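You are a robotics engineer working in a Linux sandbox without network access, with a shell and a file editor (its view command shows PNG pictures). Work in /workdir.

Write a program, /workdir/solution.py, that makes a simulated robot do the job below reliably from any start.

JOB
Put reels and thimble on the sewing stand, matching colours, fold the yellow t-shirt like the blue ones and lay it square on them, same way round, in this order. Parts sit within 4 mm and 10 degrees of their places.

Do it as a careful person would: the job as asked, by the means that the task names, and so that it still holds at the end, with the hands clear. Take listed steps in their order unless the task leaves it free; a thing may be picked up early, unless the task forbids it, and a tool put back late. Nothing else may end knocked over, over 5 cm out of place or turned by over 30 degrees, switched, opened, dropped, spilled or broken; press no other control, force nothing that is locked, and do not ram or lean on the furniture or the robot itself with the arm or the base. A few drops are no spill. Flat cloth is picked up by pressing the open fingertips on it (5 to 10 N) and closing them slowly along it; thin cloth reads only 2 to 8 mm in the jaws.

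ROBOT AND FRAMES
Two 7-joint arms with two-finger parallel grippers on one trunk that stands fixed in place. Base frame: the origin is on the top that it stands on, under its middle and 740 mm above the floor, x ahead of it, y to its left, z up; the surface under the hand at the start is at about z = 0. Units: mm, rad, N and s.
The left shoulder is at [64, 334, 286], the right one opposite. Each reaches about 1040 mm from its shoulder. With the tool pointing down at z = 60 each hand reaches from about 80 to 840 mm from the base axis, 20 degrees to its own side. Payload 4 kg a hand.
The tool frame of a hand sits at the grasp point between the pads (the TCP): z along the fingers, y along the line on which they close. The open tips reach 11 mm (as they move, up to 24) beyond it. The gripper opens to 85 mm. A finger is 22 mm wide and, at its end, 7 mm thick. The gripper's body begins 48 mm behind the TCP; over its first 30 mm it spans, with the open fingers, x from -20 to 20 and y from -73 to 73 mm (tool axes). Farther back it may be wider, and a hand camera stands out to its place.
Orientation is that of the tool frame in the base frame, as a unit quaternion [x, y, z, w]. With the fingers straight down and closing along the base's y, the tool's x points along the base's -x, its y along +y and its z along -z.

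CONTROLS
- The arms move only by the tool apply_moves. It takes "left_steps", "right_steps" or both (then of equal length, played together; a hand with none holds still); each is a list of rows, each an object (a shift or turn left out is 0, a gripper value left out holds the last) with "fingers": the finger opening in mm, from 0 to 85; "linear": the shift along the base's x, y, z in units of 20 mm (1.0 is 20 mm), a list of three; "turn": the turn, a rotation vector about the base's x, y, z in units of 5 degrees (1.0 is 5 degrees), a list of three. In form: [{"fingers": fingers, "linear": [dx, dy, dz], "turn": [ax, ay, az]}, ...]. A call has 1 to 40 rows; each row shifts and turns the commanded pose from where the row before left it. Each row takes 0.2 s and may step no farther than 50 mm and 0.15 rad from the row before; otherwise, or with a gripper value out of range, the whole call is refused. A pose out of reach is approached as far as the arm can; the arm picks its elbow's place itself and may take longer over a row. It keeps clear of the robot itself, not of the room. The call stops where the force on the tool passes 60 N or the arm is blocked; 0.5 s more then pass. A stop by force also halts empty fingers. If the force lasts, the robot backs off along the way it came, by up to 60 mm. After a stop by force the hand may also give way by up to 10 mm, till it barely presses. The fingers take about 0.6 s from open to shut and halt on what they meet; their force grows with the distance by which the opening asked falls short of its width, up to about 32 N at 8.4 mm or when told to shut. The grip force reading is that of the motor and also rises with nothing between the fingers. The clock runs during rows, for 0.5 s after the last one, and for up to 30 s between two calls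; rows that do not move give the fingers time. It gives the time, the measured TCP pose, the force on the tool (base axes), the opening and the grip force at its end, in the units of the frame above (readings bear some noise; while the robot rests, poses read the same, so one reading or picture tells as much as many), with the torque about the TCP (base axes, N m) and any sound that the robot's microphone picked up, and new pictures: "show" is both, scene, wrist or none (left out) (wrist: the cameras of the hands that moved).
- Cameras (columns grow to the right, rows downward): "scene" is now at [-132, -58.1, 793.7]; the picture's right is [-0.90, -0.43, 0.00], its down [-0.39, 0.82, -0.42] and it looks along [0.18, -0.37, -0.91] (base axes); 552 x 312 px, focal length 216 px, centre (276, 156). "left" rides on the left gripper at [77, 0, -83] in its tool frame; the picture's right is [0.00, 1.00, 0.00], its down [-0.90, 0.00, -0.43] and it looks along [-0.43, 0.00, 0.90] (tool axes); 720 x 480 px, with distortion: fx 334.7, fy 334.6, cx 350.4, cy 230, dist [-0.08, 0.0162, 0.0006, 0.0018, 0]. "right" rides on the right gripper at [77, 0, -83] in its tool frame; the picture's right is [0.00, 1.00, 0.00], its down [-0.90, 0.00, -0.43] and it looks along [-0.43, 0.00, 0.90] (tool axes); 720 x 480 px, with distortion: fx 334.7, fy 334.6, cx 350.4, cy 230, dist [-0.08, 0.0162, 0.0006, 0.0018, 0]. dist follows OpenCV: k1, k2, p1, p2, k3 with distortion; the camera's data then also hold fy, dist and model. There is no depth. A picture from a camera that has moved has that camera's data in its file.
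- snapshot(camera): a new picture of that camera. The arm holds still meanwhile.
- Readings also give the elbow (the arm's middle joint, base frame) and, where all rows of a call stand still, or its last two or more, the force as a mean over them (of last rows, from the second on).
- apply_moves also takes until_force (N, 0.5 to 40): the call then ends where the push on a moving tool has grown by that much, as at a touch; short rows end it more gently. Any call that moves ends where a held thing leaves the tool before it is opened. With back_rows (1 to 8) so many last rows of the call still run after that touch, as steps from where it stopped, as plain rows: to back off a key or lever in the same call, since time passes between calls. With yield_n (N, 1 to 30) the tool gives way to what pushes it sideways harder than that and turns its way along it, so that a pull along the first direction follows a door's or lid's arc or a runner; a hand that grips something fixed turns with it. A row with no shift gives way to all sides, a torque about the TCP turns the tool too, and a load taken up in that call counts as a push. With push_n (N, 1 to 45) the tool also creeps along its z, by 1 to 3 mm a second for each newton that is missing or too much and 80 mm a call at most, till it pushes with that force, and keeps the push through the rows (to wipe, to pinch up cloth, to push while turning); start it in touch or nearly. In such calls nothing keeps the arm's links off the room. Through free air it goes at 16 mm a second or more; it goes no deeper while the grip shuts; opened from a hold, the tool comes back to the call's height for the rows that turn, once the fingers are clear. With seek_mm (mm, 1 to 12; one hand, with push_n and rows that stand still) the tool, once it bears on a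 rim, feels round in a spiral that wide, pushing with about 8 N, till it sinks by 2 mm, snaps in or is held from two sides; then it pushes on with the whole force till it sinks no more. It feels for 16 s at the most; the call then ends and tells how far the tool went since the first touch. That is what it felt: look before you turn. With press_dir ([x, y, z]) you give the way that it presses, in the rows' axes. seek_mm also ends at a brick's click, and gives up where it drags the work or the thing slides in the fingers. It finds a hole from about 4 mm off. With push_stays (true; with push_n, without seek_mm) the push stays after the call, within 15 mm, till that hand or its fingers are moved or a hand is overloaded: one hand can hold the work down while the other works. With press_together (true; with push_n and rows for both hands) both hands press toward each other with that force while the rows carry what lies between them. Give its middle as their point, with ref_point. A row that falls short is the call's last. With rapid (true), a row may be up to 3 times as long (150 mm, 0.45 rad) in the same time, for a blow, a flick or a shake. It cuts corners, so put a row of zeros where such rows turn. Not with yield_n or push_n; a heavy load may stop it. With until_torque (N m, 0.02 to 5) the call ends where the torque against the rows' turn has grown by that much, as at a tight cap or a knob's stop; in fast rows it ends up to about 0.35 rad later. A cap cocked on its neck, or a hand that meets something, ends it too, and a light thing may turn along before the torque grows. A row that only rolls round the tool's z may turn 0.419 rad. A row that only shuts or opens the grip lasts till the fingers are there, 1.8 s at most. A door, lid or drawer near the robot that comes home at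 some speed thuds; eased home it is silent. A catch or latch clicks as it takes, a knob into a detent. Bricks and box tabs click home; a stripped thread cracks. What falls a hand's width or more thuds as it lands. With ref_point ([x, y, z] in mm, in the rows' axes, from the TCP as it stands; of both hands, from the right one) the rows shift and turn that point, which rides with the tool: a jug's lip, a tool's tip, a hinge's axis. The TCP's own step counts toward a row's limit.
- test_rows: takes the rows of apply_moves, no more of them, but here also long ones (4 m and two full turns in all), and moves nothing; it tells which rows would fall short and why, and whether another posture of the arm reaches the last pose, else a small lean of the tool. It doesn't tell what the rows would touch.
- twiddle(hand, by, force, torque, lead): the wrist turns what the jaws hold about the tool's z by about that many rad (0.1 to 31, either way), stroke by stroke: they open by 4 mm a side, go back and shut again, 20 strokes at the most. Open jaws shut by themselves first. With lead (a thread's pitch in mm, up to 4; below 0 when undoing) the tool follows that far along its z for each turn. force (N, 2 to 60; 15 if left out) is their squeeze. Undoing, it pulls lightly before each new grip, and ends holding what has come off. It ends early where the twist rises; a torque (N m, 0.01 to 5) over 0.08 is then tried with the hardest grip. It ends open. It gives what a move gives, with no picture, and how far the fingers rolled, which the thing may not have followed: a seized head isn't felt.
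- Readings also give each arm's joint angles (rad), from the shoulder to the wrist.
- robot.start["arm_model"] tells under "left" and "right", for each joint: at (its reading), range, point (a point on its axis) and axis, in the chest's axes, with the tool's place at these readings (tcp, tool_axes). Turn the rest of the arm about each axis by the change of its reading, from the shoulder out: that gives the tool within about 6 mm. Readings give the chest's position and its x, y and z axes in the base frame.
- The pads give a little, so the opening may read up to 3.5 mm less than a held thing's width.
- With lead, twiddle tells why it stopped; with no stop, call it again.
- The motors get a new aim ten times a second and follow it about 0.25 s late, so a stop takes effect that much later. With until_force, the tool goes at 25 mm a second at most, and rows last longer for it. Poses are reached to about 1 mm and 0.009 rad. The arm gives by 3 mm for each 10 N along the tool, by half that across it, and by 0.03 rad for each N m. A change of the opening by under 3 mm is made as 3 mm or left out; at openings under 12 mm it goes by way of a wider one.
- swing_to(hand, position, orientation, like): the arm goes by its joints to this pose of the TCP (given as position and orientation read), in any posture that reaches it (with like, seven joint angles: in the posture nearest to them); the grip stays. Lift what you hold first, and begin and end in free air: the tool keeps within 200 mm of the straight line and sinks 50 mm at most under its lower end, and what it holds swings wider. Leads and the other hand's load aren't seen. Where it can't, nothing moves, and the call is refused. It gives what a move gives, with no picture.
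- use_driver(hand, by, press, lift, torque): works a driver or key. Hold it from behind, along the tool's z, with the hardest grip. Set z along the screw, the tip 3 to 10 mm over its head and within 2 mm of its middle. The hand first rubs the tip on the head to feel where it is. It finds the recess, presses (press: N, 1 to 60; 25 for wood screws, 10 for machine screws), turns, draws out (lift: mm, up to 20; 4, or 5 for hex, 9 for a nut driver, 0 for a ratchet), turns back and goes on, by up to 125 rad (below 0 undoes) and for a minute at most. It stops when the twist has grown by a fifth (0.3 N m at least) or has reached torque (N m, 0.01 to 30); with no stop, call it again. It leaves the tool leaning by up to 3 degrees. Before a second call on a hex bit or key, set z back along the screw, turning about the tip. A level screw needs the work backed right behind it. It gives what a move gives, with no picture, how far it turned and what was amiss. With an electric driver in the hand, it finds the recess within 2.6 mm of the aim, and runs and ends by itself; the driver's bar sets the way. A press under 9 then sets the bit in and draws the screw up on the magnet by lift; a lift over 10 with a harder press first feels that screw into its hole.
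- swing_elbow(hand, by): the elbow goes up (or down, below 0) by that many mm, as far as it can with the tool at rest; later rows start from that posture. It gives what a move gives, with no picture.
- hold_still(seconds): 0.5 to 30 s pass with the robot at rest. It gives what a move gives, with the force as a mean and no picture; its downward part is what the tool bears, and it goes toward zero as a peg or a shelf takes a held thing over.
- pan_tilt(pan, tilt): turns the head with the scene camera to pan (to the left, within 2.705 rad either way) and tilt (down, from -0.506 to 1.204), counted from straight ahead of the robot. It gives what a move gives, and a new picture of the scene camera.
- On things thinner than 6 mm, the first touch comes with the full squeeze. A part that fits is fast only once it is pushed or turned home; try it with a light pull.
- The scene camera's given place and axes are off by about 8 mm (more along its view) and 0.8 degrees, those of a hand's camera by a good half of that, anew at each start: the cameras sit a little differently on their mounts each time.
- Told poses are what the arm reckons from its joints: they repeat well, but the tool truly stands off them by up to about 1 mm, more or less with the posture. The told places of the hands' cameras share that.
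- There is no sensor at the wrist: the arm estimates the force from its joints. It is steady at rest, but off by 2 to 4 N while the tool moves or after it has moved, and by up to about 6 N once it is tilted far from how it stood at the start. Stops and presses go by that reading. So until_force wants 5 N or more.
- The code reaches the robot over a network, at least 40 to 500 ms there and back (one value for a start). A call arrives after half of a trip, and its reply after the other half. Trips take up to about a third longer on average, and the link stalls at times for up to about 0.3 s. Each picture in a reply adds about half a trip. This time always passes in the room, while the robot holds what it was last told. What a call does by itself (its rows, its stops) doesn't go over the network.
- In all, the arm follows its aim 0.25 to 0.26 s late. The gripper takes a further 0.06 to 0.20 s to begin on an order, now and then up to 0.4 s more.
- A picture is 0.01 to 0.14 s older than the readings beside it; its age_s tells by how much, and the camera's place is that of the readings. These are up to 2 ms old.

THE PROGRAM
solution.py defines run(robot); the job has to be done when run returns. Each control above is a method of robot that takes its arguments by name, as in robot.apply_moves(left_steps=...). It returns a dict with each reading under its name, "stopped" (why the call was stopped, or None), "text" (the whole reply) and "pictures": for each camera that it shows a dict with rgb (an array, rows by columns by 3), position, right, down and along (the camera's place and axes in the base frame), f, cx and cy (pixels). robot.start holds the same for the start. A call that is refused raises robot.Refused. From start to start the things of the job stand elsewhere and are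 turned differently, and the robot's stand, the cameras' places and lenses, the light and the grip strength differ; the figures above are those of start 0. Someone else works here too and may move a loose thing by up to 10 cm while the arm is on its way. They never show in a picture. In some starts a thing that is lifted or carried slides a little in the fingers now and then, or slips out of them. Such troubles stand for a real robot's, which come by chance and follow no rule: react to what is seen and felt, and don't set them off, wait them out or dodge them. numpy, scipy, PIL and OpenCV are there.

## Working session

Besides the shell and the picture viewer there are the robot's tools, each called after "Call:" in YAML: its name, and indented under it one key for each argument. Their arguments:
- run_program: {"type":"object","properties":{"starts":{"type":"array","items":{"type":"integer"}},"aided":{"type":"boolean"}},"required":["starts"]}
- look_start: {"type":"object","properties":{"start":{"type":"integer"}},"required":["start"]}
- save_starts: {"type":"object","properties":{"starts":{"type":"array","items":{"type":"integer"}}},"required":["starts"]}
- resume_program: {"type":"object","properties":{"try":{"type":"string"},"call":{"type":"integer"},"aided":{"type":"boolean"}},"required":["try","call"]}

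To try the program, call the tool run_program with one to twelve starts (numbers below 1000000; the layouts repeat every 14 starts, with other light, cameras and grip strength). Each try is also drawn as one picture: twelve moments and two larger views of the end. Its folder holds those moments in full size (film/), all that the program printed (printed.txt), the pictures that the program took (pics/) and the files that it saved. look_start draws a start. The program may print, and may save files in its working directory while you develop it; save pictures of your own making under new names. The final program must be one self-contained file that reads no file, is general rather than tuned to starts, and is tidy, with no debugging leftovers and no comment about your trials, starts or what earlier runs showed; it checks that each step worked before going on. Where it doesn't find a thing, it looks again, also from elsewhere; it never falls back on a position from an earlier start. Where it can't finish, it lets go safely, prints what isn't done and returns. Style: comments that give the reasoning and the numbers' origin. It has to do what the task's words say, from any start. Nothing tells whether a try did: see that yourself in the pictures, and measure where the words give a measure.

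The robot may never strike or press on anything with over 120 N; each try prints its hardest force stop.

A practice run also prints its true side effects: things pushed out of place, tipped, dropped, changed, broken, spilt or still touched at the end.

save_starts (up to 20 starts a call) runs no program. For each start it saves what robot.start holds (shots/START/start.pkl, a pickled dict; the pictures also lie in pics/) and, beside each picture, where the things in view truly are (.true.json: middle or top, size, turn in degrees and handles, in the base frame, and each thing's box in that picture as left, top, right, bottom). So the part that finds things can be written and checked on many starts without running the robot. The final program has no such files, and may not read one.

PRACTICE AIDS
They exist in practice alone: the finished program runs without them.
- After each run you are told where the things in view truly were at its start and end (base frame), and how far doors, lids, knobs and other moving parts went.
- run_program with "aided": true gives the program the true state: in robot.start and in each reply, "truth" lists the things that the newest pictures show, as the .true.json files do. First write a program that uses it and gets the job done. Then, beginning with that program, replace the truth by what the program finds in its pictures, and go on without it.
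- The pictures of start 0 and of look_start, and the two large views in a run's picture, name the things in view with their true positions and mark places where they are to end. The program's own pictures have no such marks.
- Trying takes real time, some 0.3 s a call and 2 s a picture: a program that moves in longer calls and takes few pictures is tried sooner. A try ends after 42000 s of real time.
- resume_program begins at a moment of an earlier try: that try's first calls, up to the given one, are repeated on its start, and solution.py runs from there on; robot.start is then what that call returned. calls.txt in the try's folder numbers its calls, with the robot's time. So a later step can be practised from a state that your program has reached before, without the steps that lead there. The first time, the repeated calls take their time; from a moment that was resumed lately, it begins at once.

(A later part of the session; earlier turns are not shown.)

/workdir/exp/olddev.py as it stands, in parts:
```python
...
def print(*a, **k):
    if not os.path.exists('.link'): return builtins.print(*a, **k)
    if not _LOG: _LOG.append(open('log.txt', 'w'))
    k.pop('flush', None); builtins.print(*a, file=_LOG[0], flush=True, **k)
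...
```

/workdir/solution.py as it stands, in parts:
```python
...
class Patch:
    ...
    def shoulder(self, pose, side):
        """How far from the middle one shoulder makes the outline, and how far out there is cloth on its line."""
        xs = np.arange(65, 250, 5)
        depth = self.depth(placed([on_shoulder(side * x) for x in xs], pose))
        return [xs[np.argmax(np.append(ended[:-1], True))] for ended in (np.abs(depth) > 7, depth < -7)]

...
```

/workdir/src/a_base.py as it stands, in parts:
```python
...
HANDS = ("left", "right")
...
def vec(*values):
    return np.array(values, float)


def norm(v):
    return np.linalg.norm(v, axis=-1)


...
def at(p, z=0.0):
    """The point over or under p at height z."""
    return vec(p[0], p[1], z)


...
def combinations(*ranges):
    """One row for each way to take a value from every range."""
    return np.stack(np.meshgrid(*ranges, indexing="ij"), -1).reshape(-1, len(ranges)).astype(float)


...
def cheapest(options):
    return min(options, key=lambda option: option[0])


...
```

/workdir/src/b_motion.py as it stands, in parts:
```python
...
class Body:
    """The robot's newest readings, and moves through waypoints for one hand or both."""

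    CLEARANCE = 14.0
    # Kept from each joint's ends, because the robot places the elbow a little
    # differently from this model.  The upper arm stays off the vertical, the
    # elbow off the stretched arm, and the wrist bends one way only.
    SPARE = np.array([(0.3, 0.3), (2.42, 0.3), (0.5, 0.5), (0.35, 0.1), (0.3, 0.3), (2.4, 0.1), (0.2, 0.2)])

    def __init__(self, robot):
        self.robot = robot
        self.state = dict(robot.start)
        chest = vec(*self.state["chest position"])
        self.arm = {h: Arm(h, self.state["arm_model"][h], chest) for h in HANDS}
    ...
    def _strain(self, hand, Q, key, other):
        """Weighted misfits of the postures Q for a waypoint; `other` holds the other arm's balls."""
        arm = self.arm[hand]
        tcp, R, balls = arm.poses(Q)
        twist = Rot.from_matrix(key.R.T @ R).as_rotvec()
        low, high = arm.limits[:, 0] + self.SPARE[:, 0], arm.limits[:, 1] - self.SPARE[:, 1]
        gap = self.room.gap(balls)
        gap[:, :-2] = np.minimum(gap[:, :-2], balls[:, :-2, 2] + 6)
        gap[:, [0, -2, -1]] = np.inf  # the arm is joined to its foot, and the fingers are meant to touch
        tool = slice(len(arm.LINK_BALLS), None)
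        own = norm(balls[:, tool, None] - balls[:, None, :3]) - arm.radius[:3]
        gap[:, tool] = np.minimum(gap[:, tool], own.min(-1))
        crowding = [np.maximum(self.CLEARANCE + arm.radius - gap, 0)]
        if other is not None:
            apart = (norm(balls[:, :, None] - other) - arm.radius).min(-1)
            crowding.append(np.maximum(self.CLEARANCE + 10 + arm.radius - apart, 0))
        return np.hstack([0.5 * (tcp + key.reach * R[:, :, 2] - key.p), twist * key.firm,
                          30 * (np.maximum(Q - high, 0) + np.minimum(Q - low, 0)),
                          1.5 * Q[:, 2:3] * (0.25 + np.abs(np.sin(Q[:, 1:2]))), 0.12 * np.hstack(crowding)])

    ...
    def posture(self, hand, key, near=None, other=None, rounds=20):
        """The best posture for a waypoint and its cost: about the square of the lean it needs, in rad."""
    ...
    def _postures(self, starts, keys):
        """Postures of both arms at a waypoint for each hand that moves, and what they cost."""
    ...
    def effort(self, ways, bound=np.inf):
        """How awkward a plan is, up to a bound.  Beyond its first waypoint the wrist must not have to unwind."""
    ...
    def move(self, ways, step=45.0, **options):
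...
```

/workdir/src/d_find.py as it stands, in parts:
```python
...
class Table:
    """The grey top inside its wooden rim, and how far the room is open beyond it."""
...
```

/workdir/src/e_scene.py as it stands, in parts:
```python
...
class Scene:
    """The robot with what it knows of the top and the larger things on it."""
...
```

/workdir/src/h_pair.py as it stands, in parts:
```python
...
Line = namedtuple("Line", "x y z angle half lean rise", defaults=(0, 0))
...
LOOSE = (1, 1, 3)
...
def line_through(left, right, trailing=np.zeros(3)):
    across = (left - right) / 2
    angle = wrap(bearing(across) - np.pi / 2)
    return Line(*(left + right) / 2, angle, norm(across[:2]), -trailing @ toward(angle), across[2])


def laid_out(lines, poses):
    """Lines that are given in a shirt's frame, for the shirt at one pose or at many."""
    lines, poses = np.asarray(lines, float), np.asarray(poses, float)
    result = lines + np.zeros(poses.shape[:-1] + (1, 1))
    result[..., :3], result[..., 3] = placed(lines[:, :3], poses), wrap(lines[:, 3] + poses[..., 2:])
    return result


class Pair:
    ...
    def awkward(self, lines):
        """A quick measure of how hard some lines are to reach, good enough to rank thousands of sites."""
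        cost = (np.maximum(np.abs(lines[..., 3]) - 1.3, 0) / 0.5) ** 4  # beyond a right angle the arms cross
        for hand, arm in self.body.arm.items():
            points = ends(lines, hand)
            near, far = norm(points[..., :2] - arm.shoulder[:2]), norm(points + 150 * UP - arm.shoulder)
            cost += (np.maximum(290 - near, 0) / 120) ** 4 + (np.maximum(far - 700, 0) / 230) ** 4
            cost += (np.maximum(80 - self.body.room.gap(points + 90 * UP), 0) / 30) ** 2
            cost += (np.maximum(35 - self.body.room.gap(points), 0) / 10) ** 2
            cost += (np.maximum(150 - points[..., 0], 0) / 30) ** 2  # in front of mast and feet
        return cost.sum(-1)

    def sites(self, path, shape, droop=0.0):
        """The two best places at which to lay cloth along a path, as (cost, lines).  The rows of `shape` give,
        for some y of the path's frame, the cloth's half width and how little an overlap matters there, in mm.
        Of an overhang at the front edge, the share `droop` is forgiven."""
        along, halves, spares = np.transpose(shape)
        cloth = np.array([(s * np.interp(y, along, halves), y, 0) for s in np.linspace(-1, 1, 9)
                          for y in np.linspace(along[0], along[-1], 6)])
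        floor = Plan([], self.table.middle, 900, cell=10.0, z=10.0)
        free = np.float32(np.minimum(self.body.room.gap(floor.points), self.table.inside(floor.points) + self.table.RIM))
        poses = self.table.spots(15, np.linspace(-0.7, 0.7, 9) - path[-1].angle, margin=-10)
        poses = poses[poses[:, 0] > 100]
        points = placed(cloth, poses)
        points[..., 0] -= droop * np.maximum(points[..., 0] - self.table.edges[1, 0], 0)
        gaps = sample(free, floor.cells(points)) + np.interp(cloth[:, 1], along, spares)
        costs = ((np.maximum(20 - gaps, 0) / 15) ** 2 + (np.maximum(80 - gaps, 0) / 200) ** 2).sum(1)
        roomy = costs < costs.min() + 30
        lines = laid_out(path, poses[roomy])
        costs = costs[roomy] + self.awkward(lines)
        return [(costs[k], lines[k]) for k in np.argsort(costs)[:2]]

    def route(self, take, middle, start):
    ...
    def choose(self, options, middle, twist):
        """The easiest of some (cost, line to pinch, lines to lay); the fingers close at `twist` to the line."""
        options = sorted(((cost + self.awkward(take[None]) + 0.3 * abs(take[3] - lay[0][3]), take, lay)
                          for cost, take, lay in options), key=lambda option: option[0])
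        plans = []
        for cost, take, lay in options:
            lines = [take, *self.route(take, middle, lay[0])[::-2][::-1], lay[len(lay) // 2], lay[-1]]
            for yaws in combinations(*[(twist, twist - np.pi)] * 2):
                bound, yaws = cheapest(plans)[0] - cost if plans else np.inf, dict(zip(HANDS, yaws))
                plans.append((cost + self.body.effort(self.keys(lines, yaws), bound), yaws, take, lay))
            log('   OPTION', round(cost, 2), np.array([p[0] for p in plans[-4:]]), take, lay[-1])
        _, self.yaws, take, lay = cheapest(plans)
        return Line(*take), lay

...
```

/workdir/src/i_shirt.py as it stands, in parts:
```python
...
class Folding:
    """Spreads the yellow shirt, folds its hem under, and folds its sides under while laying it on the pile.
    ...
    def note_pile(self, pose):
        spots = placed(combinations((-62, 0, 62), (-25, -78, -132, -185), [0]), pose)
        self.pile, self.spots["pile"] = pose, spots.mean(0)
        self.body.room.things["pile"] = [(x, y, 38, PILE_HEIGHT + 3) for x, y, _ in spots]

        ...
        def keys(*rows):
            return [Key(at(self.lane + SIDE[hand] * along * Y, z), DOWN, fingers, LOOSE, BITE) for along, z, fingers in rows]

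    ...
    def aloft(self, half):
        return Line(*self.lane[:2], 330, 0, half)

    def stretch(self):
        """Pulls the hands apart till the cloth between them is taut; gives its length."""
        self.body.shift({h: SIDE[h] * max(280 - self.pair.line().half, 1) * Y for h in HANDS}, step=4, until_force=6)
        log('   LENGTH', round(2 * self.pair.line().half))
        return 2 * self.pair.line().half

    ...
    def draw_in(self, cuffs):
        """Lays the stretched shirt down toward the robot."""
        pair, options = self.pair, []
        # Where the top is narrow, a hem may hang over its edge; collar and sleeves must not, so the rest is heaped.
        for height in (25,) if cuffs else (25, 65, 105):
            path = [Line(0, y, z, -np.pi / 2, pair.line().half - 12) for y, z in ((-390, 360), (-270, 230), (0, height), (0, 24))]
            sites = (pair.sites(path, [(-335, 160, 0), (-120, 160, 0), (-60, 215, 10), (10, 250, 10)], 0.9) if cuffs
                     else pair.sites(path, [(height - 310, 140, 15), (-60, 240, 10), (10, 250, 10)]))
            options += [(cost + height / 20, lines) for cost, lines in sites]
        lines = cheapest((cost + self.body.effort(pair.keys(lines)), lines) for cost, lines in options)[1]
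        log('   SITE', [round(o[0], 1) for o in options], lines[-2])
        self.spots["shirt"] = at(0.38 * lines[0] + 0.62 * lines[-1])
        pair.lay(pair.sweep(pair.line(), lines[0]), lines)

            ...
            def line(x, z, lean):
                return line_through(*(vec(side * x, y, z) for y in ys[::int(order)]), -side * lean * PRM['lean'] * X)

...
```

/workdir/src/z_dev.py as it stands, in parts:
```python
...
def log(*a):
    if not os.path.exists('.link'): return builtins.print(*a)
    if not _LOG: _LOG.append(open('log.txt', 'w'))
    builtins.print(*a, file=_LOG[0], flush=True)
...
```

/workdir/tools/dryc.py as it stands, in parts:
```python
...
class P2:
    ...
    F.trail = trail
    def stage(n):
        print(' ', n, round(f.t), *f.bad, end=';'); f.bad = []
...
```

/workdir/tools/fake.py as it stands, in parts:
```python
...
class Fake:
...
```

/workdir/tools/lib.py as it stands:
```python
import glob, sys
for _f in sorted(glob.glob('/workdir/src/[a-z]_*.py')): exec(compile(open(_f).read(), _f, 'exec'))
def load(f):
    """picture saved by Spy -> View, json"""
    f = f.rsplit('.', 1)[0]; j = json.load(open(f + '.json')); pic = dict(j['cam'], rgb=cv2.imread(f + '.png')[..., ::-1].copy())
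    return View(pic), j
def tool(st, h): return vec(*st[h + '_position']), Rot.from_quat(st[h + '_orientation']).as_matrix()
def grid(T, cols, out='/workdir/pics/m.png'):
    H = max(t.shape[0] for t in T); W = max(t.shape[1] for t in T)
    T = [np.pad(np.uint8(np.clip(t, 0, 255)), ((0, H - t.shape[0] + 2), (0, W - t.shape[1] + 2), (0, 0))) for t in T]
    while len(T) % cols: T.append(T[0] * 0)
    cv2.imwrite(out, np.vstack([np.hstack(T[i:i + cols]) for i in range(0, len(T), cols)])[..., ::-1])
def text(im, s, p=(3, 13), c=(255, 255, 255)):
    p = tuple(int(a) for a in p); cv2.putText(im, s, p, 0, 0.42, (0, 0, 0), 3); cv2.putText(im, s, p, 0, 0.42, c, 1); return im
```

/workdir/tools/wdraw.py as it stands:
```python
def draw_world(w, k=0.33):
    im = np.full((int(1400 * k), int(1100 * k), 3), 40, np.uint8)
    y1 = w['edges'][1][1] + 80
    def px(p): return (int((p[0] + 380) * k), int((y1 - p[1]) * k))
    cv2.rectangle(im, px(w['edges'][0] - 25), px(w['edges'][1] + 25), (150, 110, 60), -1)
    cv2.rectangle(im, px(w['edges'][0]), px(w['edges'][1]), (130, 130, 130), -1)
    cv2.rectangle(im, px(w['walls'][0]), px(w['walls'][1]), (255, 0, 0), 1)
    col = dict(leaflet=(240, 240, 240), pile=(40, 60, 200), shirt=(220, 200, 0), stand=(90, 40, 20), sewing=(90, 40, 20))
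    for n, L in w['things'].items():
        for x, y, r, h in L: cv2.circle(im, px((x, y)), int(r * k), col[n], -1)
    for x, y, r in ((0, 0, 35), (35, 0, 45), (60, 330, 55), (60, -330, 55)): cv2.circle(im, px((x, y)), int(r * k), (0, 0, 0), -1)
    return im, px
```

View /workdir/pics/m.png

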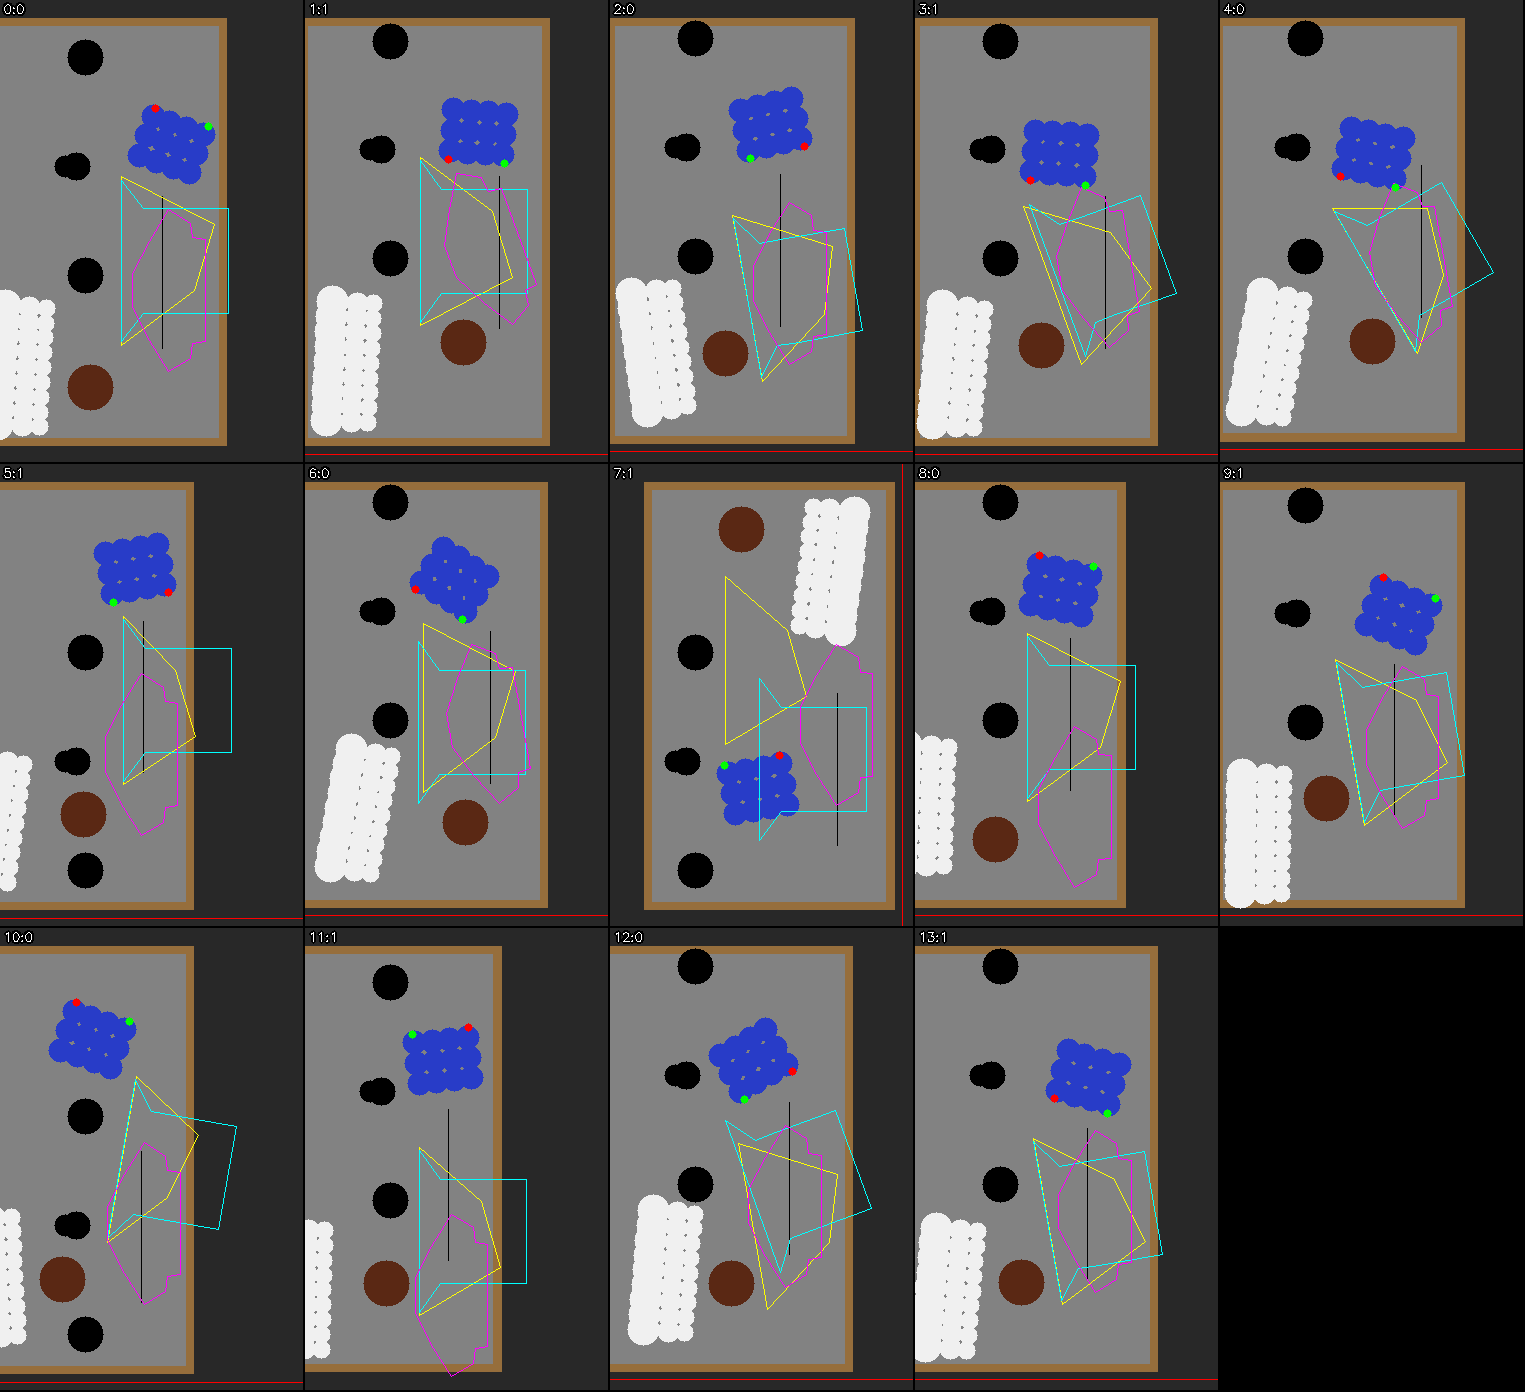

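```bash
cd /workdir; LOG=1 python3 tools/dryc.py 3:1 2>&1 | grep -v "^swing" | cut -c1-220 | head -70; cp pics/m.png pics/m2.png
```

```text
3:1apply make_way 5 2 [507,374,379] [0.2,0.3,0.5,1.2,-0.2,1.6,0.2] [399,-392,419] [-0.3,0.2,-0.2,1.3,0.1,1.9,0.1] 
apply look_from 12 5 [507,374,379] [0.2,0.3,0.5,1.2,-0.2,1.6,0.2] [196,30,345] [0.9,0.3,-0.6,1.4,0.3,1.6,-2.3] 
apply overlook 12 9 [342,-98,380] [1.1,0.5,0.2,1.0,-0.1,1.7,-0.9] [342,-378,380] [-0.3,0.2,-0.3,1.4,0.2,1.9,-0.1] 
apply make_way 8 11 [342,-98,380] [1.1,0.5,0.2,1.0,-0.1,1.7,-0.9] [339,-682,379] [-0.9,0.3,0.0,1.2,-0.0,1.6,0.0] 
apply approach 6 13 [258,-239,176] [1.3,0.8,0.2,1.1,-0.2,1.3,-1.1] [339,-682,379] [-0.9,0.3,0.0,1.2,-0.0,1.6,0.0] 
apply grab 3 14 [258,-239,66] [1.3,0.9,0.2,1.2,-0.2,1.0,-1.1] [339,-682,379] [-0.9,0.3,0.0,1.2,-0.0,1.6,0.0] 
apply grab 11 17 [258,-239,17] [1.3,1.0,0.2,1.2,-0.2,0.9,-1.1] [339,-682,379] [-0.9,0.3,0.0,1.2,-0.0,1.6,0.0] 
apply grab 1 18 [258,-239,17] [1.3,1.0,0.2,1.2,-0.2,0.9,-1.1] [339,-682,379] [-0.9,0.3,0.0,1.2,-0.0,1.6,0.0] 
apply trail 7 20 [377,-329,176] [1.2,1.1,0.2,0.4,-0.2,1.5,-1.1] [378,-571,256] [-0.8,0.3,-0.2,1.7,0.1,1.2,0.6] 
apply trail 10 22 [374,-458,313] [1.2,1.0,0.2,0.5,-0.2,1.0,-1.1] [378,-757,325] [-1.0,0.6,-0.1,1.1,0.0,1.5,0.9] 
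apply trail 10 25 [378,-101,186] [1.0,0.6,0.2,1.4,-0.1,1.2,-0.8] [379,-491,236] [-0.6,0.2,-0.2,1.8,0.1,1.1,0.4] 
apply pinch 6 27 [378,-101,186] [1.0,0.6,0.2,1.4,-0.1,1.2,-0.8] [378,-386,56] [-0.3,0.5,-0.2,2.2,0.2,0.4,-0.1] 
apply pinch 12 30 [378,-101,186] [1.0,0.6,0.2,1.4,-0.1,1.2,-0.8] [378,-386,33] [-0.3,0.6,-0.2,2.3,0.3,0.3,-0.1] 
  grab 30;apply trail 7 32 [378,-171,256] [1.1,0.7,0.2,0.9,-0.1,1.5,-0.9] [382,-412,346] [-0.5,0.2,-0.3,1.5,0.1,1.6,0.2] 
apply trail 22 37 [378,-251,236] [1.1,1.0,0.2,0.5,-0.2,1.7,-1.0] [378,-641,186] [-0.9,0.5,-0.2,1.7,0.1,1.0,0.7] 
apply pinch 6 39 [378,-156,56] [1.1,0.9,0.2,1.3,-0.2,1.0,-0.9] [378,-641,186] [-0.9,0.5,-0.2,1.7,0.1,1.0,0.7] 
apply pinch 12 42 [378,-156,33] [1.1,0.9,0.2,1.3,-0.2,0.9,-0.9] [378,-641,186] [-0.9,0.5,-0.2,1.7,0.1,1.0,0.7] 
apply spread 7 44 [378,-133,346] [1.1,0.6,0.2,0.8,-0.1,1.7,-0.9] [378,-609,346] [-0.9,0.3,-0.2,1.4,0.1,1.5,0.7] 
apply stretch 11 47 [378,-91,346] [1.0,0.5,0.2,1.0,-0.1,1.6,-0.8] [378,-651,346] [-0.9,0.3,-0.2,1.3,0.1,1.5,0.7] 
   LENGTH 560
   SITE [np.float64(2.9), np.float64(3.0), np.float64(3.5), np.float64(3.5), np.float64(5.3), np.float64(5.3)] [ 218.5 -411.5   25.     0.3  268.     0.     0. ]
apply lay 9 49 [492,-26,376] [0.8,0.6,0.3,0.7,-0.2,1.8,-0.9] [674,-528,376] [-0.4,0.8,-0.2,0.4,0.2,1.8,0.6] 
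apply lay 21 54 [126,-159,41] [1.6,0.8,0.2,1.7,-0.2,0.7,-1.6] [310,-663,41] [-1.1,0.7,-0.2,1.9,0.3,0.6,1.0]  ROOM -22 l3@61,36,587
apply let_go 1 55 [126,-159,41] [1.6,0.8,0.2,1.7,-0.2,0.7,-1.6] [310,-663,41] [-1.1,0.7,-0.2,1.9,0.3,0.6,1.0]  ROOM -22 l3@61,36,587
apply let_go 3 56 [126,-159,121] [1.6,0.6,0.2,1.6,-0.2,0.9,-1.6] [310,-663,121] [-1.1,0.5,-0.3,1.9,0.2,0.8,1.1]  ROOM -15 l3@59,50,600
  spread 56  ROOM -22 l3@61,36,587  ROOM -22 l3@61,36,587  ROOM -15 l3@59,50,600;apply overlook 10 59 [439,-220,380] [1.0,0.8,0.2,0.4,-0.2,1.7,-0.9] [439,-500,380] [-0.7,0.3,-0.4,1.3,0.1,1.6,0.3] 
   CUFFS [ 327.3 -315.9    0.     1.   227.     0.     0. ] 0.99 2
   OPTION 0.46 [0.6 0.6 0.6 0.6] [ 327.3 -315.9    0.     1.   227.     0.     0. ] [ 378.5 -371.5  330.     0.   222.     0.     0. ]
apply take 12 62 [137,-190,216] [1.6,0.6,0.4,1.4,-0.2,1.2,-2.2] [516,-441,216] [-0.6,0.5,-0.5,1.5,0.3,1.2,1.0]  ROOM -4 l4@76,-2,597
apply pinch 4 63 [137,-190,56] [1.6,0.8,0.3,1.6,-0.3,0.8,-2.2] [516,-441,56] [-0.5,0.7,-0.4,1.7,0.4,0.7,0.9]  ROOM -36 l3@50,25,576
apply pinch 12 66 [137,-190,33] [1.6,0.8,0.3,1.6,-0.3,0.8,-2.2] [516,-441,33] [-0.5,0.8,-0.4,1.8,0.4,0.7,0.8]  ROOM -38 l3@53,10,559
apply flatten 17 70 [378,-149,346] [1.1,0.7,0.2,0.8,-0.1,1.7,-0.9] [378,-593,346] [-0.9,0.3,-0.3,1.4,0.1,1.5,0.6]  ROOM -37 l3@49,27,578
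apply stretch 15 74 [378,-91,346] [1.0,0.5,0.2,1.0,-0.1,1.6,-0.8] [378,-651,346] [-1.0,0.4,-0.3,1.3,0.1,1.5,0.7] 
   LENGTH 560
   SITE [np.float64(2.6), np.float64(2.6)] [ 233.5 -396.5   25.     0.3  268.     0.     0. ]
apply lay 9 76 [507,-11,376] [0.8,0.7,0.3,0.7,-0.2,1.8,-0.9] [688,-513,376] [-0.3,0.8,-0.3,0.4,0.3,1.8,0.6] 
apply lay 21 81 [141,-144,41] [1.5,0.7,0.2,1.7,-0.2,0.7,-1.6] [325,-648,41] [-1.1,0.7,-0.3,2.0,0.3,0.6,0.9]  ROOM -10 l3@71,42,593
apply let_go 1 82 [141,-144,41] [1.5,0.7,0.2,1.7,-0.2,0.7,-1.6] [325,-648,41] [-1.1,0.7,-0.3,2.0,0.3,0.6,0.9]  ROOM -10 l3@71,42,593
apply let_go 3 83 [141,-144,121] [1.6,0.6,0.2,1.7,-0.2,0.9,-1.6] [325,-648,121] [-1.1,0.5,-0.4,1.9,0.3,0.8,1.0]  ROOM -4 l3@68,57,606
  flatten 83  ROOM -4 l4@76,-2,597  ROOM -36 l3@50,25,576  ROOM -38 l3@53,10,559  ROOM -37 l3@49,27,578  ROOM -10 l3@71,42,593  ROOM -10 l3@71,42,593  ROOM -4 l3@68,57,606;apply overlook 10 86 [454,-205,380] [1.0,0.8,0.2
apply make_way 9 89 [489,196,379] [0.5,0.3,0.2,1.2,-0.1,1.6,0.1] [454,-485,380] [-0.7,0.3,-0.4,1.3,0.1,1.6,0.3] 
apply look_from 9 91 [489,196,379] [0.5,0.3,0.2,1.2,-0.1,1.6,0.1] [663,-284,153] [-0.0,1.1,-0.4,0.7,0.3,1.7,-0.2] 
  out 91;   OPTION 0.24 [1.  0.9 0.7 0.6] [ 356.6 -351.6    0.     0.3  145.     0.     0. ] [ 458.5 -336.5   22.     0.2  144.     0.     0. ]
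   OPTION 0.31 [0.6 0.6 1.1 1. ] [ 356.6 -351.6    0.     0.3  145.     0.     0. ] [ 458.5 -381.5   22.     0.   144.     0.     0. ]
   OPTION 80.92 [80.9 80.9 80.9 80.9] [ 356.6 -351.6    0.    -2.8  145.     0.     0. ] [ 248.5 -396.5   22.     0.5  144.     0.     0. ]
   OPTION 80.96 [81. 81. 81. 81.] [ 356.6 -351.6    0.    -2.8  145.     0.     0. ] [ 248.5 -381.5   22.     0.5  144.     0.     0. ]
apply take 16 96 [305,-210,216] [1.1,0.8,-0.1,1.0,0.0,1.4,0.1] [407,-492,216] [-0.2,0.3,0.4,1.9,-0.1,1.0,-0.7] 
apply pinch 5 98 [306,-215,56] [1.1,0.9,-0.1,1.2,0.0,1.0,0.0] [406,-487,57] [-0.2,0.6,0.3,2.1,-0.3,0.5,-0.5] 
apply pinch 12 101 [306,-215,33] [1.1,1.0,-0.0,1.2,0.1,0.9,0.0] [406,-487,33] [-0.3,0.6,0.2,2.1,-0.3,0.5,-0.5] 
apply lay 13 104 [161,-242,267] [1.3,0.7,-0.1,1.0,0.1,1.5,-0.0] [215,-531,266] [-0.5,0.2,0.6,1.8,-0.1,1.5,-0.3] 
apply lay 14 108 [433,-194,38] [0.9,1.1,-0.1,1.0,0.1,1.1,0.4] [483,-478,38] [-0.1,0.7,0.3,1.9,-0.4,0.6,-0.7] 
apply let_go 1 108 [433,-194,38] [0.9,1.1,-0.1,1.0,0.1,1.1,0.4] [483,-478,38] [-0.1,0.7,0.3,1.9,-0.4,0.6,-0.7] 
apply let_go 3 110 [433,-194,118] [0.9,1.0,-0.1,0.9,0.1,1.3,0.4] [483,-478,118] [-0.1,0.6,0.4,1.8,-0.3,0.8,-0.8] 
  halve 110;apply overlook 11 112 [431,-215,380] [1.0,0.8,0.2,0.4,-0.1,1.7,-0.9] [431,-495,380] [-0.3,0.2,0.2,1.4,-0.0,1.6,0.5] 
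apply make_way 14 116 [507,374,379] [0.2,0.3,0.4,1.2,-0.1,1.6,0.1] [431,-495,380] [-0.3,0.2,0.2,1.4,-0.0,1.6,0.5] 
apply look_from 13 120 [507,374,379] [0.2,0.3,0.4,1.2,-0.1,1.6,0.1] [196,30,345] [1.0,0.3,-0.5,1.5,0.3,1.6,-2.3] 
   OPTION 5.97 [59.   8.9 60.1  8.6] [ 344.5 -266.3    0.     1.7   84.     0.     0. ] [249.8  77.6  64.    1.5  84.    0.4   0. ]
   OPTION 6.08 [57.1  6.9  7.2  7. ] [ 375.5 -441.6    0.     1.7   84.     0.     0. ] [235.3 -99.8  64.    1.5  84.   -0.4   0. ]
   OPTION 7.16 [7.2 7.2 7.2 7.2] [ 344.5 -266.3    0.    -1.4   84.     0.     0. ] [249.8  77.6  64.   -1.7  84.   -0.4   0. ]
   OPTION 7.21 [7.2 7.2 7.2 7.2] [ 375.5 -441.6    0.    -1.4   84.     0.     0. ] [235.3 -99.8  64.   -1.7  84.    0.4   0. ]
apply take 13 123 [382,196,335] [0.4,0.2,-0.0,1.5,-0.0,1.6,1.2] [340,-139,310] [0.4,0.2,-0.4,1.6,0.2,1.5,-1.0] 
apply take 12 126 [261,3,291] [0.7,0.3,-0.4,1.6,0.1,1.4,1.8] [470,-298,275] [-0.1,0.3,-0.2,1.6,0.1,1.2,0.0] 
apply take 12 129 [230,-459,214] [1.1,1.1,-0.4,0.5,0.1,1.1,1.7] [523,-415,216] [-0.3,0.5,-0.2,1.6,0.1,1.1,0.3] 
apply pinch 16 135 [288,-451,55] [1.4,1.3,0.1,0.5,0.1,1.0,2.9] [453,-427,56] [-0.6,0.6,-0.3,2.3,-0.0,0.1,0.6] 
apply pinch 12 138 [288,-451,36] [1.4,1.3,0.1,0.5,0.1,1.0,2.9] [453,-427,36] [-0.6,0.6,-0.3,2.3,-0.0,0.0,0.6] 
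apply lay 12 141 [286,-407,190] [1.3,1.1,0.2,0.5,-0.2,1.3,1.7] [449,-383,190] [-0.2,0.3,-0.1,1.9,0.0,0.9,0.3] 
apply lay 11 144 [283,-357,443] [0.8,0.7,-0.3,0.9,-0.7,1.1,2.2] [440,-346,450] [-0.1,0.2,-0.1,1.1,0.0,1.8,0.2] 
apply lay 11 146 [252,-272,439] [0.8,0.6,-0.2,0.9,-0.6,1.4,2.1] [411,-268,444] [0.0,0.2,-0.2,1.2,0.0,1.9,-0.1] 
apply lay 11 149 [155,-74,428] [1.3,0.3,-0.1,1.2,0.0,1.7,1.9] [320,-85,428] [0.5,0.2,-0.3,1.2,0.1,1.8,-0.9] 
apply lay 20 154 [151,-98,80] [1.4,0.8,-0.0,1.5,0.1,1.2,1.8] [318,-113,79] [-0.2,0.6,-0.7,2.4,-0.1,0.1,-0.4] 
```

```bash
cd /workdir
python3 - <<'EOF'
def sub(f, a, b):
    s = open(f).read(); assert s.count(a) == 1, (f, a, s.count(a)); open(f, 'w').write(s.replace(a, b))
f='src/h_pair.py'
sub(f, '''            cost += (np.maximum(150 - points[..., 0], 0) / 30) ** 2  # in front of mast and feet
''', '''            cost += (np.maximum(130 - points[..., 0], 0) / 30) ** 2  # in front of mast and feet
            elbow = 0.65 * points[..., :2] + 0.35 * arm.shoulder[:2]
            cost += (np.maximum(125 - norm(elbow), 0) / 20) ** 2
''')
sub(f, '''        return [(costs[k], lines[k]) for k in np.argsort(costs)[:2]]
''', '''        chosen = []
        for k in np.argsort(costs)[:400]:
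            if len(chosen) < 4 and all(norm((lines[k, -1] - other[-1])[:4] * (1, 1, 0, 200)) > 60 for _, other in chosen):
                chosen.append((costs[k], lines[k]))
        return chosen
''')
sub(f, "The two best places", "A few good places")
sub(f, '''        for cost, take, lay in options:
            lines''', '''        for cost, take, lay in options:
            if plans and cost > cheapest(plans)[0]:
                break
            lines''')
sub('src/b_motion.py', "self.CLEARANCE + 10 + arm.radius - apart", "self.ARM_GAP + arm.radius - apart")
sub('src/b_motion.py', "    CLEARANCE = 14.0\n", "    CLEARANCE = 14.0\n    ARM_GAP = 38.0      # the robot's own guard stops the arms when this model has them 20 mm apart\n")
f='src/i_shirt.py'
a = open(f).read(); i = a.index('        for height in (25,) if cuffs'); j = a.index("        log('   SITE'")
a = a[:i] + '''        for height in (25, 68) if cuffs else (25, 68, 105):
            path = [Line(0, y, z, -np.pi / 2, pair.line().half - 12) for y, z in ((-380, 355), (-270, 230), (0, height), (0, min(height, 68)))]
            sites = (pair.sites(path, [(-335, 160, 0), (-120, 160, 0), (-60, 215, 15), (10, 250, 25)], 0.9) if cuffs
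                     else pair.sites(path, [(height - 310, 140, 15), (-60, 240, 10), (10, 250, 10)]))
            options += [(cost + height / 20, lines) for cost, lines in sites]
        best = (np.inf, None)
        for cost, lines in sorted(options, key=lambda option: option[0]):
            best = cheapest([best, (cost + self.body.effort(pair.keys(lines[:3]), best[0] - cost), lines)])
        lines = best[1]
''' + a[j:]
a = a.replace("log('   SITE', [round(o[0], 1) for o in options], lines[-2])", "log('   SITE', vec(*[o[0] for o in options]), round(best[0], 1), lines[-2])")
open(f, 'w').write(a)
s = open('tools/dryc.py').read()
s = s.replace("    def stage(n):", "    def stretch():\n        b.move(F.pair.keys([F.aloft(252 if not LAY else 238)])); return 500\n    F.stretch = stretch\n    def stage(n):")
open('tools/dryc.py', 'w').write(s)
EOF
(LOG=1 python3 tools/dryc.py 7:1 8:0 11:1 5:1 2>&1 | grep -E "SITE|OPTION|ARMS|ROOM|JUMP|SHORT|cpu" | cut -c1-260) 
```

```text
   SITE [ 6.4  6.7 14.5 15.   5.5 10.  11.7 12.7  5.7  7.   7.6 10.1] 5.6 [150.5 291.5  68.    0.  240.    0.    0. ]
   OPTION 0.31 [1.1 1.3 1.4 1.6] [268.3 344.    0.    0.6 217.2   0.    0. ] [490.5 -23.5 330.    0.  212.2   0.    0. ]
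   SITE [11.4 11.4 12.1 14.  12.4 13.6 14.3 15.9] 12.0 [240.5 -53.5  25.    0.2 226.    0.    0. ]
   OPTION 1.17 [1.7 1.7 1.5 1.5] [369.5 -30.7   0.    0.2 145.    0.    0. ] [585.5 126.5  22.    0.2 144.    0.    0. ]
   OPTION 1.33 [1.5 1.6 1.5 1.5] [369.5 -30.7   0.    0.2 145.    0.    0. ] [585.5 111.5  22.   -0.2 144.    0.    0. ]
   OPTION 7.35 [110.8 108.8  69.2  62.7] [502.5  21.4   0.    1.7  84.    0.    0. ] [232.7   5.1  64.   -1.4  84.   -0.4   0. ]
   OPTION 7.68 [ 63.2 111.2  65.2  62.9] [471.5 196.7   0.    1.7  84.    0.    0. ] [ 265.1 -169.9   64.    -1.4   84.     0.4    0. ]
   OPTION 10.82 [ 64.2 111.7  35.4  63.4] [471.5 196.7   0.   -1.4  84.    0.    0. ] [ 265.1 -169.9   64.     1.8   84.    -0.4    0. ]
   OPTION 10.82 [62.5 62.1 38.6 14.5] [502.5  21.4   0.   -1.4  84.    0.    0. ] [232.7   5.1  64.    1.8  84.    0.4   0. ]
  finish 154; cpu 16
   SITE [2.  6.2 6.4 6.5 3.5 3.6 3.7 4.1 5.3 5.3 5.3 5.5] 2.2 [ 143.5 -336.5   25.     0.   240.     0.     0. ]
   OPTION 0.2 [ 1.1 51.   1.2 51.1] [ 278.5 -389.     0.    -0.6  227.     0.     0. ] [ 273.5 -311.5  330.     0.   222.     0.     0. ]
   SITE [2.8 3.3 4.2 4.3 5.  5.3 5.4 5.9] 2.9 [ 128.5 -306.5   25.     0.   226.     0.     0. ]
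  out 81;   OPTION 1.07 [2.6 2.4 2.5 2.4] [ 259.5 -306.5    0.     0.   145.     0.     0. ] [ 398.5 -591.5   22.     0.   144.     0.     0. ]
   OPTION 2.4 [2.5 2.5 2.5 2.5] [ 259.5 -306.5    0.     0.   145.     0.     0. ] [ 398.5 -666.5   22.     0.   144.     0.     0. ]
   OPTION 2.43 [2.6 2.6 2.5 2.5] [ 259.5 -306.5    0.     0.   145.     0.     0. ] [ 398.5 -381.5   22.     0.   144.     0.     0. ]
   OPTION 6.08 [62.9 12.9 60.6 12.6] [ 298.5 -502.5    0.     1.6   84.     0.     0. ] [262.  152.9  64.    1.4  84.    0.4   0. ]
   OPTION 10.05 [76.1 76.1 68.3 68.3] [ 298.5 -680.5    0.     1.6   84.     0.     0. ] [225.5 -21.4  64.    1.4  84.   -0.4   0. ]
   OPTION 11.74 [13.5 12.7 13.3 13.3] [ 298.5 -502.5    0.    -1.6   84.     0.     0. ] [262.  152.9  64.   -1.8  84.   -0.4   0. ]
apply let_go 3 165 [179,156,159] [1.1,0.1,0.0,2.3,0.1,0.9,-1.0] [357,157,151] [1.0,1.2,0.0,0.3,0.0,2.0,-1.3]  SHORT right row 2 5mm 0.01rad q=[1.02, 1.23, 0.0, 0.34, 0.0, 2.04, -1.28]
  finish 165  SHORT right row 2 5mm 0.01rad q=[1.02, 1.23, 0.0, 0.34, 0.0, 2.04, -1.28]; cpu 12
   SITE [15.3 22.3 22.6 24.8  4.5  4.6  4.6  8.6  5.6  5.6  5.6  6.2] 4.6 [ 147.5 -467.5   68.     0.   240.     0.     0. ]
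apply lay 19 54 [147,-227,84] [1.5,0.8,0.2,1.4,-0.1,1.0,-1.3] [147,-707,84] [-1.4,0.5,-0.0,2.0,0.0,0.6,1.3]  ROOM -9 l3@81,22,572
apply let_go 1 55 [147,-227,84] [1.5,0.8,0.2,1.4,-0.1,1.0,-1.3] [147,-707,84] [-1.4,0.5,-0.0,2.0,0.0,0.6,1.3]  ROOM -9 l3@81,22,572
apply let_go 3 56 [147,-227,164] [1.5,0.7,0.2,1.3,-0.1,1.2,-1.3] [147,-707,164] [-1.4,0.4,-0.0,1.9,0.0,0.9,1.3]  ROOM -7 l3@79,33,583
  spread 56  ROOM -9 l3@81,22,572  ROOM -9 l3@81,22,572  ROOM -7 l3@79,33,583;apply overlook 8 58 [373,-327,380] [1.2,0.8,0.2,0.4,-0.2,1.5,-1.1] [373,-607,380] [-0.9,0.3,-0.2,1.3,0.0,1.6,0.7] 
apply approach 8 62 [147,-232,176] [1.5,0.7,0.2,1.2,-0.1,1.2,-1.3] [339,-682,379] [-0.9,0.3,0.0,1.2,-0.0,1.6,0.0]  ROOM -0 l3@77,51,601
apply pinch 4 64 [147,-232,56] [1.5,0.9,0.2,1.4,-0.2,0.9,-1.3] [339,-682,379] [-0.9,0.3,0.0,1.2,-0.0,1.6,0.0]  ROOM -10 l3@82,8,556
apply pinch 12 67 [147,-232,33] [1.5,0.9,0.2,1.4,-0.2,0.9,-1.3] [339,-682,379] [-0.9,0.3,0.0,1.2,-0.0,1.6,0.0]  ROOM -10 l3@83,3,550
apply trail 8 69 [237,-242,346] [1.3,0.8,0.2,0.6,-0.1,1.8,-1.2] [242,-486,255] [-0.9,0.2,-0.2,1.9,0.0,1.5,0.7]  ROOM -4 l3@87,13,562
   SITE [16.4 16.6 24.1 25.9  4.5  4.6  5.5  8.4  5.6  5.7  5.7  6.2] 4.6 [ 147.5 -452.5   68.     0.   226.     0.     0. ]
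apply lay 19 90 [147,-226,84] [1.5,0.8,0.2,1.4,-0.2,1.0,-1.3] [147,-678,84] [-1.5,0.5,-0.3,2.1,0.2,0.6,1.1]  ROOM -20 l3@69,21,571
apply let_go 1 91 [147,-226,84] [1.5,0.8,0.2,1.4,-0.2,1.0,-1.3] [147,-678,84] [-1.5,0.5,-0.3,2.1,0.2,0.6,1.1]  ROOM -20 l3@69,21,571
apply let_go 3 92 [147,-226,164] [1.5,0.7,0.3,1.3,-0.2,1.2,-1.3] [147,-678,164] [-1.6,0.3,-0.3,2.0,0.1,0.8,1.2]  ROOM -17 l3@68,31,582
  flatten 92  ROOM -0 l3@77,51,601  ROOM -10 l3@82,8,556  ROOM -10 l3@83,3,550  ROOM -4 l3@87,13,562  ROOM -20 l3@69,21,571  ROOM -20 l3@69,21,571  ROOM -17 l3@68,31,582;apply overlook 8 95 [373,-312,380] [1.2,0.8,0.3,0.4,-0.2,1.6,-1.1] [373,-592,380] [-1.1,0.
  out 100;   OPTION 7.06 [9.6 9.6 9.3 9.4] [ 278.5 -452.5    0.     0.   145.     0.     0. ] [ 357.5 -602.5   22.     0.   144.     0.     0. ]
   OPTION 8.47 [16.3 64.1 17.4 67.3] [ 257.5 -513.5    0.    -1.6   84.     0.     0. ] [212.5 184.1  64.   -1.5  84.   -0.4   0. ]
   OPTION 9.95 [ 17.  165.4  32.3  20.5] [ 257.5 -513.5    0.     1.6   84.     0.     0. ] [212.5 184.1  64.    1.7  84.    0.4   0. ]
   OPTION 13.26 [497.4 497.4 485.9 485.9] [ 257.5 -691.5    0.    -1.6   84.     0.     0. ] [232.5   7.2  64.   -1.5  84.    0.4   0. ]
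   OPTION 13.58 [142.6 142.6 118.3 118.3] [ 257.5 -691.5    0.     1.6   84.     0.     0. ] [232.5   7.2  64.    1.7  84.   -0.4   0. ]
apply pinch 8 143 [334,-500,47] [1.8,1.5,1.1,1.2,0.5,-0.4,-1.1] [174,-515,56] [-1.0,0.4,0.1,2.4,-0.1,0.4,0.7]  ROOM -62 l2@1,21,309
apply pinch 12 146 [334,-500,29] [1.8,1.5,1.1,1.2,0.4,-0.4,-1.1] [174,-515,34] [-1.0,0.5,0.0,2.5,-0.2,0.3,0.7]  ROOM -63 l2@0,20,288
apply lay 14 154 [335,-524,90] [1.6,1.3,0.8,1.1,0.7,-0.5,-2.3] [174,-540,97] [-1.1,0.3,0.0,2.3,-0.0,0.6,0.9]  ROOM -62 l2@2,20,306 JUMP 0.8
apply lay 14 159 [336,-545,272] [1.2,1.1,-0.2,0.5,-3.0,-0.7,1.7] [173,-564,277] [-1.4,0.2,-0.0,1.8,-0.2,1.5,1.4]  ROOM -23 l2@52,29,379
  finish 181  ROOM -62 l2@1,21,309  ROOM -63 l2@0,20,288  ROOM -62 l2@2,20,306 JUMP 0.8  ROOM -23 l2@52,29,379; cpu 16
   SITE [24.8 29.7 37.7 40.   9.8 13.8 15.3 17.   7.7  9.  10.7 11.4] 7.7 [162.5 216.5 105.   -0.2 240.    0.    0. ]
   OPTION 1.32 [ 3.1  3.3 52.5 52.6] [273.1 250.3   0.    0.3 209.6   0.    0. ] [237.5 196.5 330.    0.  204.6   0.    0. ]
   SITE [ 9.6  9.8 10.1 11.2 10.7 11.7 11.9 11.9] 9.7 [ 192.5 -113.5   25.     0.3  226.     0.     0. ]
  out 82;   OPTION 11.52 [15.4 28.4 15.9 14.4] [315.6 -68.6   0.    0.3 145.    0.    0. ] [342.5   6.5  22.    0.  144.    0.    0. ]
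   OPTION 13.07 [14.9 14.9 14.5 36.8] [315.6 -68.6   0.    0.3 145.    0.    0. ] [342.5  66.5  22.    0.2 144.    0.    0. ]
   OPTION 12.53 [22.9 41.6 72.7 83.2] [242.5 -82.5   0.   -1.6  84.    0.    0. ] [228.7 497.7  64.   -1.4  84.    0.4   0. ]
   OPTION 14.97 [26.4 27.1 69.9 68.2] [242.5  95.5   0.   -1.6  84.    0.    0. ] [197.8 672.9  64.   -1.4  84.   -0.4   0. ]
apply lay 16 135 [269,685,233] [-0.8,0.3,0.8,2.0,-0.9,1.2,1.9] [120,640,225] [1.3,1.3,-0.5,0.6,-0.5,0.2,-0.6]  ARMS -16 1/7
apply lay 15 141 [305,521,77] [-1.2,0.7,0.0,2.1,-0.7,1.0,1.6] [147,474,78] [1.6,1.1,0.5,0.9,-0.8,0.8,-0.8]  ROOM -10 r3@63,52,461
apply let_go 1 142 [305,521,77] [-1.2,0.7,0.0,2.1,-0.7,1.0,1.6] [147,474,78] [1.6,1.1,0.5,0.9,-0.8,0.8,-0.8]  ROOM -10 r3@63,52,461
apply let_go 3 143 [288,548,145] [-1.2,0.6,0.1,2.0,-0.6,1.2,1.5] [151,450,152] [1.6,1.0,0.5,1.0,-0.8,0.9,-0.8]  ROOM -29 r3@58,23,514
  finish 143  ARMS -16 1/7  ROOM -10 r3@63,52,461  ROOM -10 r3@63,52,461  ROOM -29 r3@58,23,514; cpu 15
```

```bash
cd /workdir; cat > /tmp/f1.py <<'EOF'
exec(open('/workdir/tools/lib.py').read()); exec(open('/workdir/tools/fake.py').read())
W = pickle.load(open('/workdir/tools/worlds.pkl', 'rb'))
def setup(s):
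    w = W[s]; f = Fake(s); sc = Scene.__new__(Scene); b = sc.body = Body(f)
    sc.table = tb = Table.__new__(Table); tb.edges, tb.walls, tb.middle = w['edges'], w['walls'], at(w['edges'].mean(0))
    b.room.low, b.room.high = tb.walls; b.room.things = dict(w['things']); b.room.things.pop('shirt'); sc.cloth = {}
    F = Folding(sc); F.note_pile(w['pile'].copy()); return F, b
def pair_cost(F, b, lines, yaws, firm=LOOSE):
    K = F.pair.keys(lines, yaws, firm=firm); tot = []; Q = None
    for keys in zip(*K.values()):
        keys = dict(zip(K, keys)); Q = Q or {h: b.posture(h, keys[h])[0] for h in HANDS}
        Q, c = b._postures(Q, keys); tot.append(c)
    return sum(tot), Q
if __name__ == '__main__':
  for s in range(14):
    F, b = setup(s); print(s, np.round(F.pile * (1, 1, 57.3)), end=': ')
    for side, order in combinations((1, -1), (1, -1)):
        ys = vec(-27, -195)
        def line(x, z, lean): return line_through(*(vec(side * x, y, z) for y in ys[::int(order)]), -side * lean * .4 * X)
        lines = laid_out([line(x, 42 + z, l) for x, z, l in ((70, 370, 0), (-92, 182, 0), (89, 22, 1))], F.pile)
        r = [min(pair_cost(F, b, lines, dict(zip(HANDS, y)))[0] for y in combinations(*[(tw, tw - np.pi)] * 2)) for tw in (np.pi / 2, 0)]
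        print(f'a{lines[0, 3]:+.1f} y{lines[-1, 1]:.0f} awk{F.pair.awkward(lines):.1f} {r[0]:.1f}/{r[1]:.1f} |', end=' ')
    print()
EOF
python3 /tmp/f1.py
```

```text
0 [223. 100.  71.]: a+1.2 y147 awk5.1 1.2/0.8 | a-1.9 y147 awk11.8 0.2/0.4 | a+1.2 y-21 awk5.1 0.7/0.4 | a-1.9 y-21 awk11.8 0.4/0.3 | 
1 [222.  62.  85.]: a+1.5 y142 awk5.2 1.4/1.1 | a-1.7 y142 awk5.9 0.1/0.1 | a+1.5 y-36 awk5.2 0.8/0.6 | a-1.7 y-36 awk5.9 0.1/0.2 | 
2 [185.  48. 103.]: a+1.8 y159 awk8.0 1.8/4.5 | a-1.4 y159 awk5.1 0.9/1.1 | a+1.8 y-15 awk8.0 0.8/1.5 | a-1.4 y-15 awk5.1 0.1/0.1 | 
3 [136.  -2.  85.]: a+1.5 y77 awk5.2 1.2/0.5 | a-1.7 y77 awk5.9 0.7/0.5 | a+1.5 y-100 awk5.2 0.1/0.3 | a-1.7 y-100 awk5.9 0.9/0.8 | 
4 [163.   4.  78.]: a+1.4 y69 awk5.1 0.9/0.4 | a-1.8 y69 awk7.5 0.7/0.2 | a+1.4 y-106 awk5.1 0.2/0.1 | a-1.8 y-106 awk7.5 0.9/0.8 | 
5 [108. 567. 100.]: a+1.7 y674 awk19.6 85.8/84.6 | a-1.4 y674 awk11.4 10.8/7.2 | a+1.7 y498 awk15.2 5.4/5.4 | a-1.4 y498 awk8.5 5.8/7.0 | 
6 [167. 154.  57.]: a+1.0 y168 awk5.5 1.5/1.2 | a-2.1 y168 awk29.6 0.7/0.8 | a+1.0 y19 awk5.3 2.2/1.0 | a-2.1 y19 awk29.6 0.7/0.5 | 
7 [354. -63. 281.]: a-1.4 y-171 awk6.0 2.0/2.1 | a+1.8 y-171 awk7.2 0.4/0.7 | a-1.4 y4 awk5.7 0.6/0.6 | a+1.8 y4 awk7.2 0.7/0.4 | 
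8 [139.  88.  78.]: a+1.4 y152 awk5.5 4.1/3.1 | a-1.8 y152 awk7.6 0.6/0.4 | a+1.4 y-22 awk5.4 1.0/0.4 | a-1.8 y-22 awk7.6 0.3/0.3 | 
9 [244.  35.  69.]: a+1.2 y77 awk5.1 0.6/0.3 | a-1.9 y77 awk13.3 0.2/0.3 | a+1.2 y-89 awk5.1 0.2/0.1 | a-1.9 y-89 awk13.3 0.4/0.4 | 
10 [-17. 599.  71.]: a+1.2 y646 awk55.0 4.4/4.0 | a-1.9 y646 awk67.0 126.9/43.8 | a+1.2 y479 awk65.3 12.1/12.5 | a-1.9 y479 awk77.0 58.5/29.2 | 
11 [116.  84.  96.]: a+1.7 y185 awk7.6 152.4/7.4 | a-1.5 y185 awk6.5 0.9/0.8 | a+1.7 y8 awk7.2 1.4/0.6 | a-1.5 y8 awk5.9 0.5/0.2 | 
12 [145.  -6. 120.]: a+2.1 y126 awk24.7 3.6/3.9 | a-1.0 y126 awk5.3 0.5/0.5 | a+2.1 y-27 awk24.7 0.8/0.3 | a-1.0 y-27 awk5.4 0.4/0.2 | 
13 [225.  22.  75.]: a+1.3 y78 awk5.1 0.7/0.5 | a-1.8 y78 awk9.1 0.4/0.2 | a+1.3 y-93 awk5.1 0.3/0.2 | a-1.8 y-93 awk9.1 0.7/0.3 | 
```

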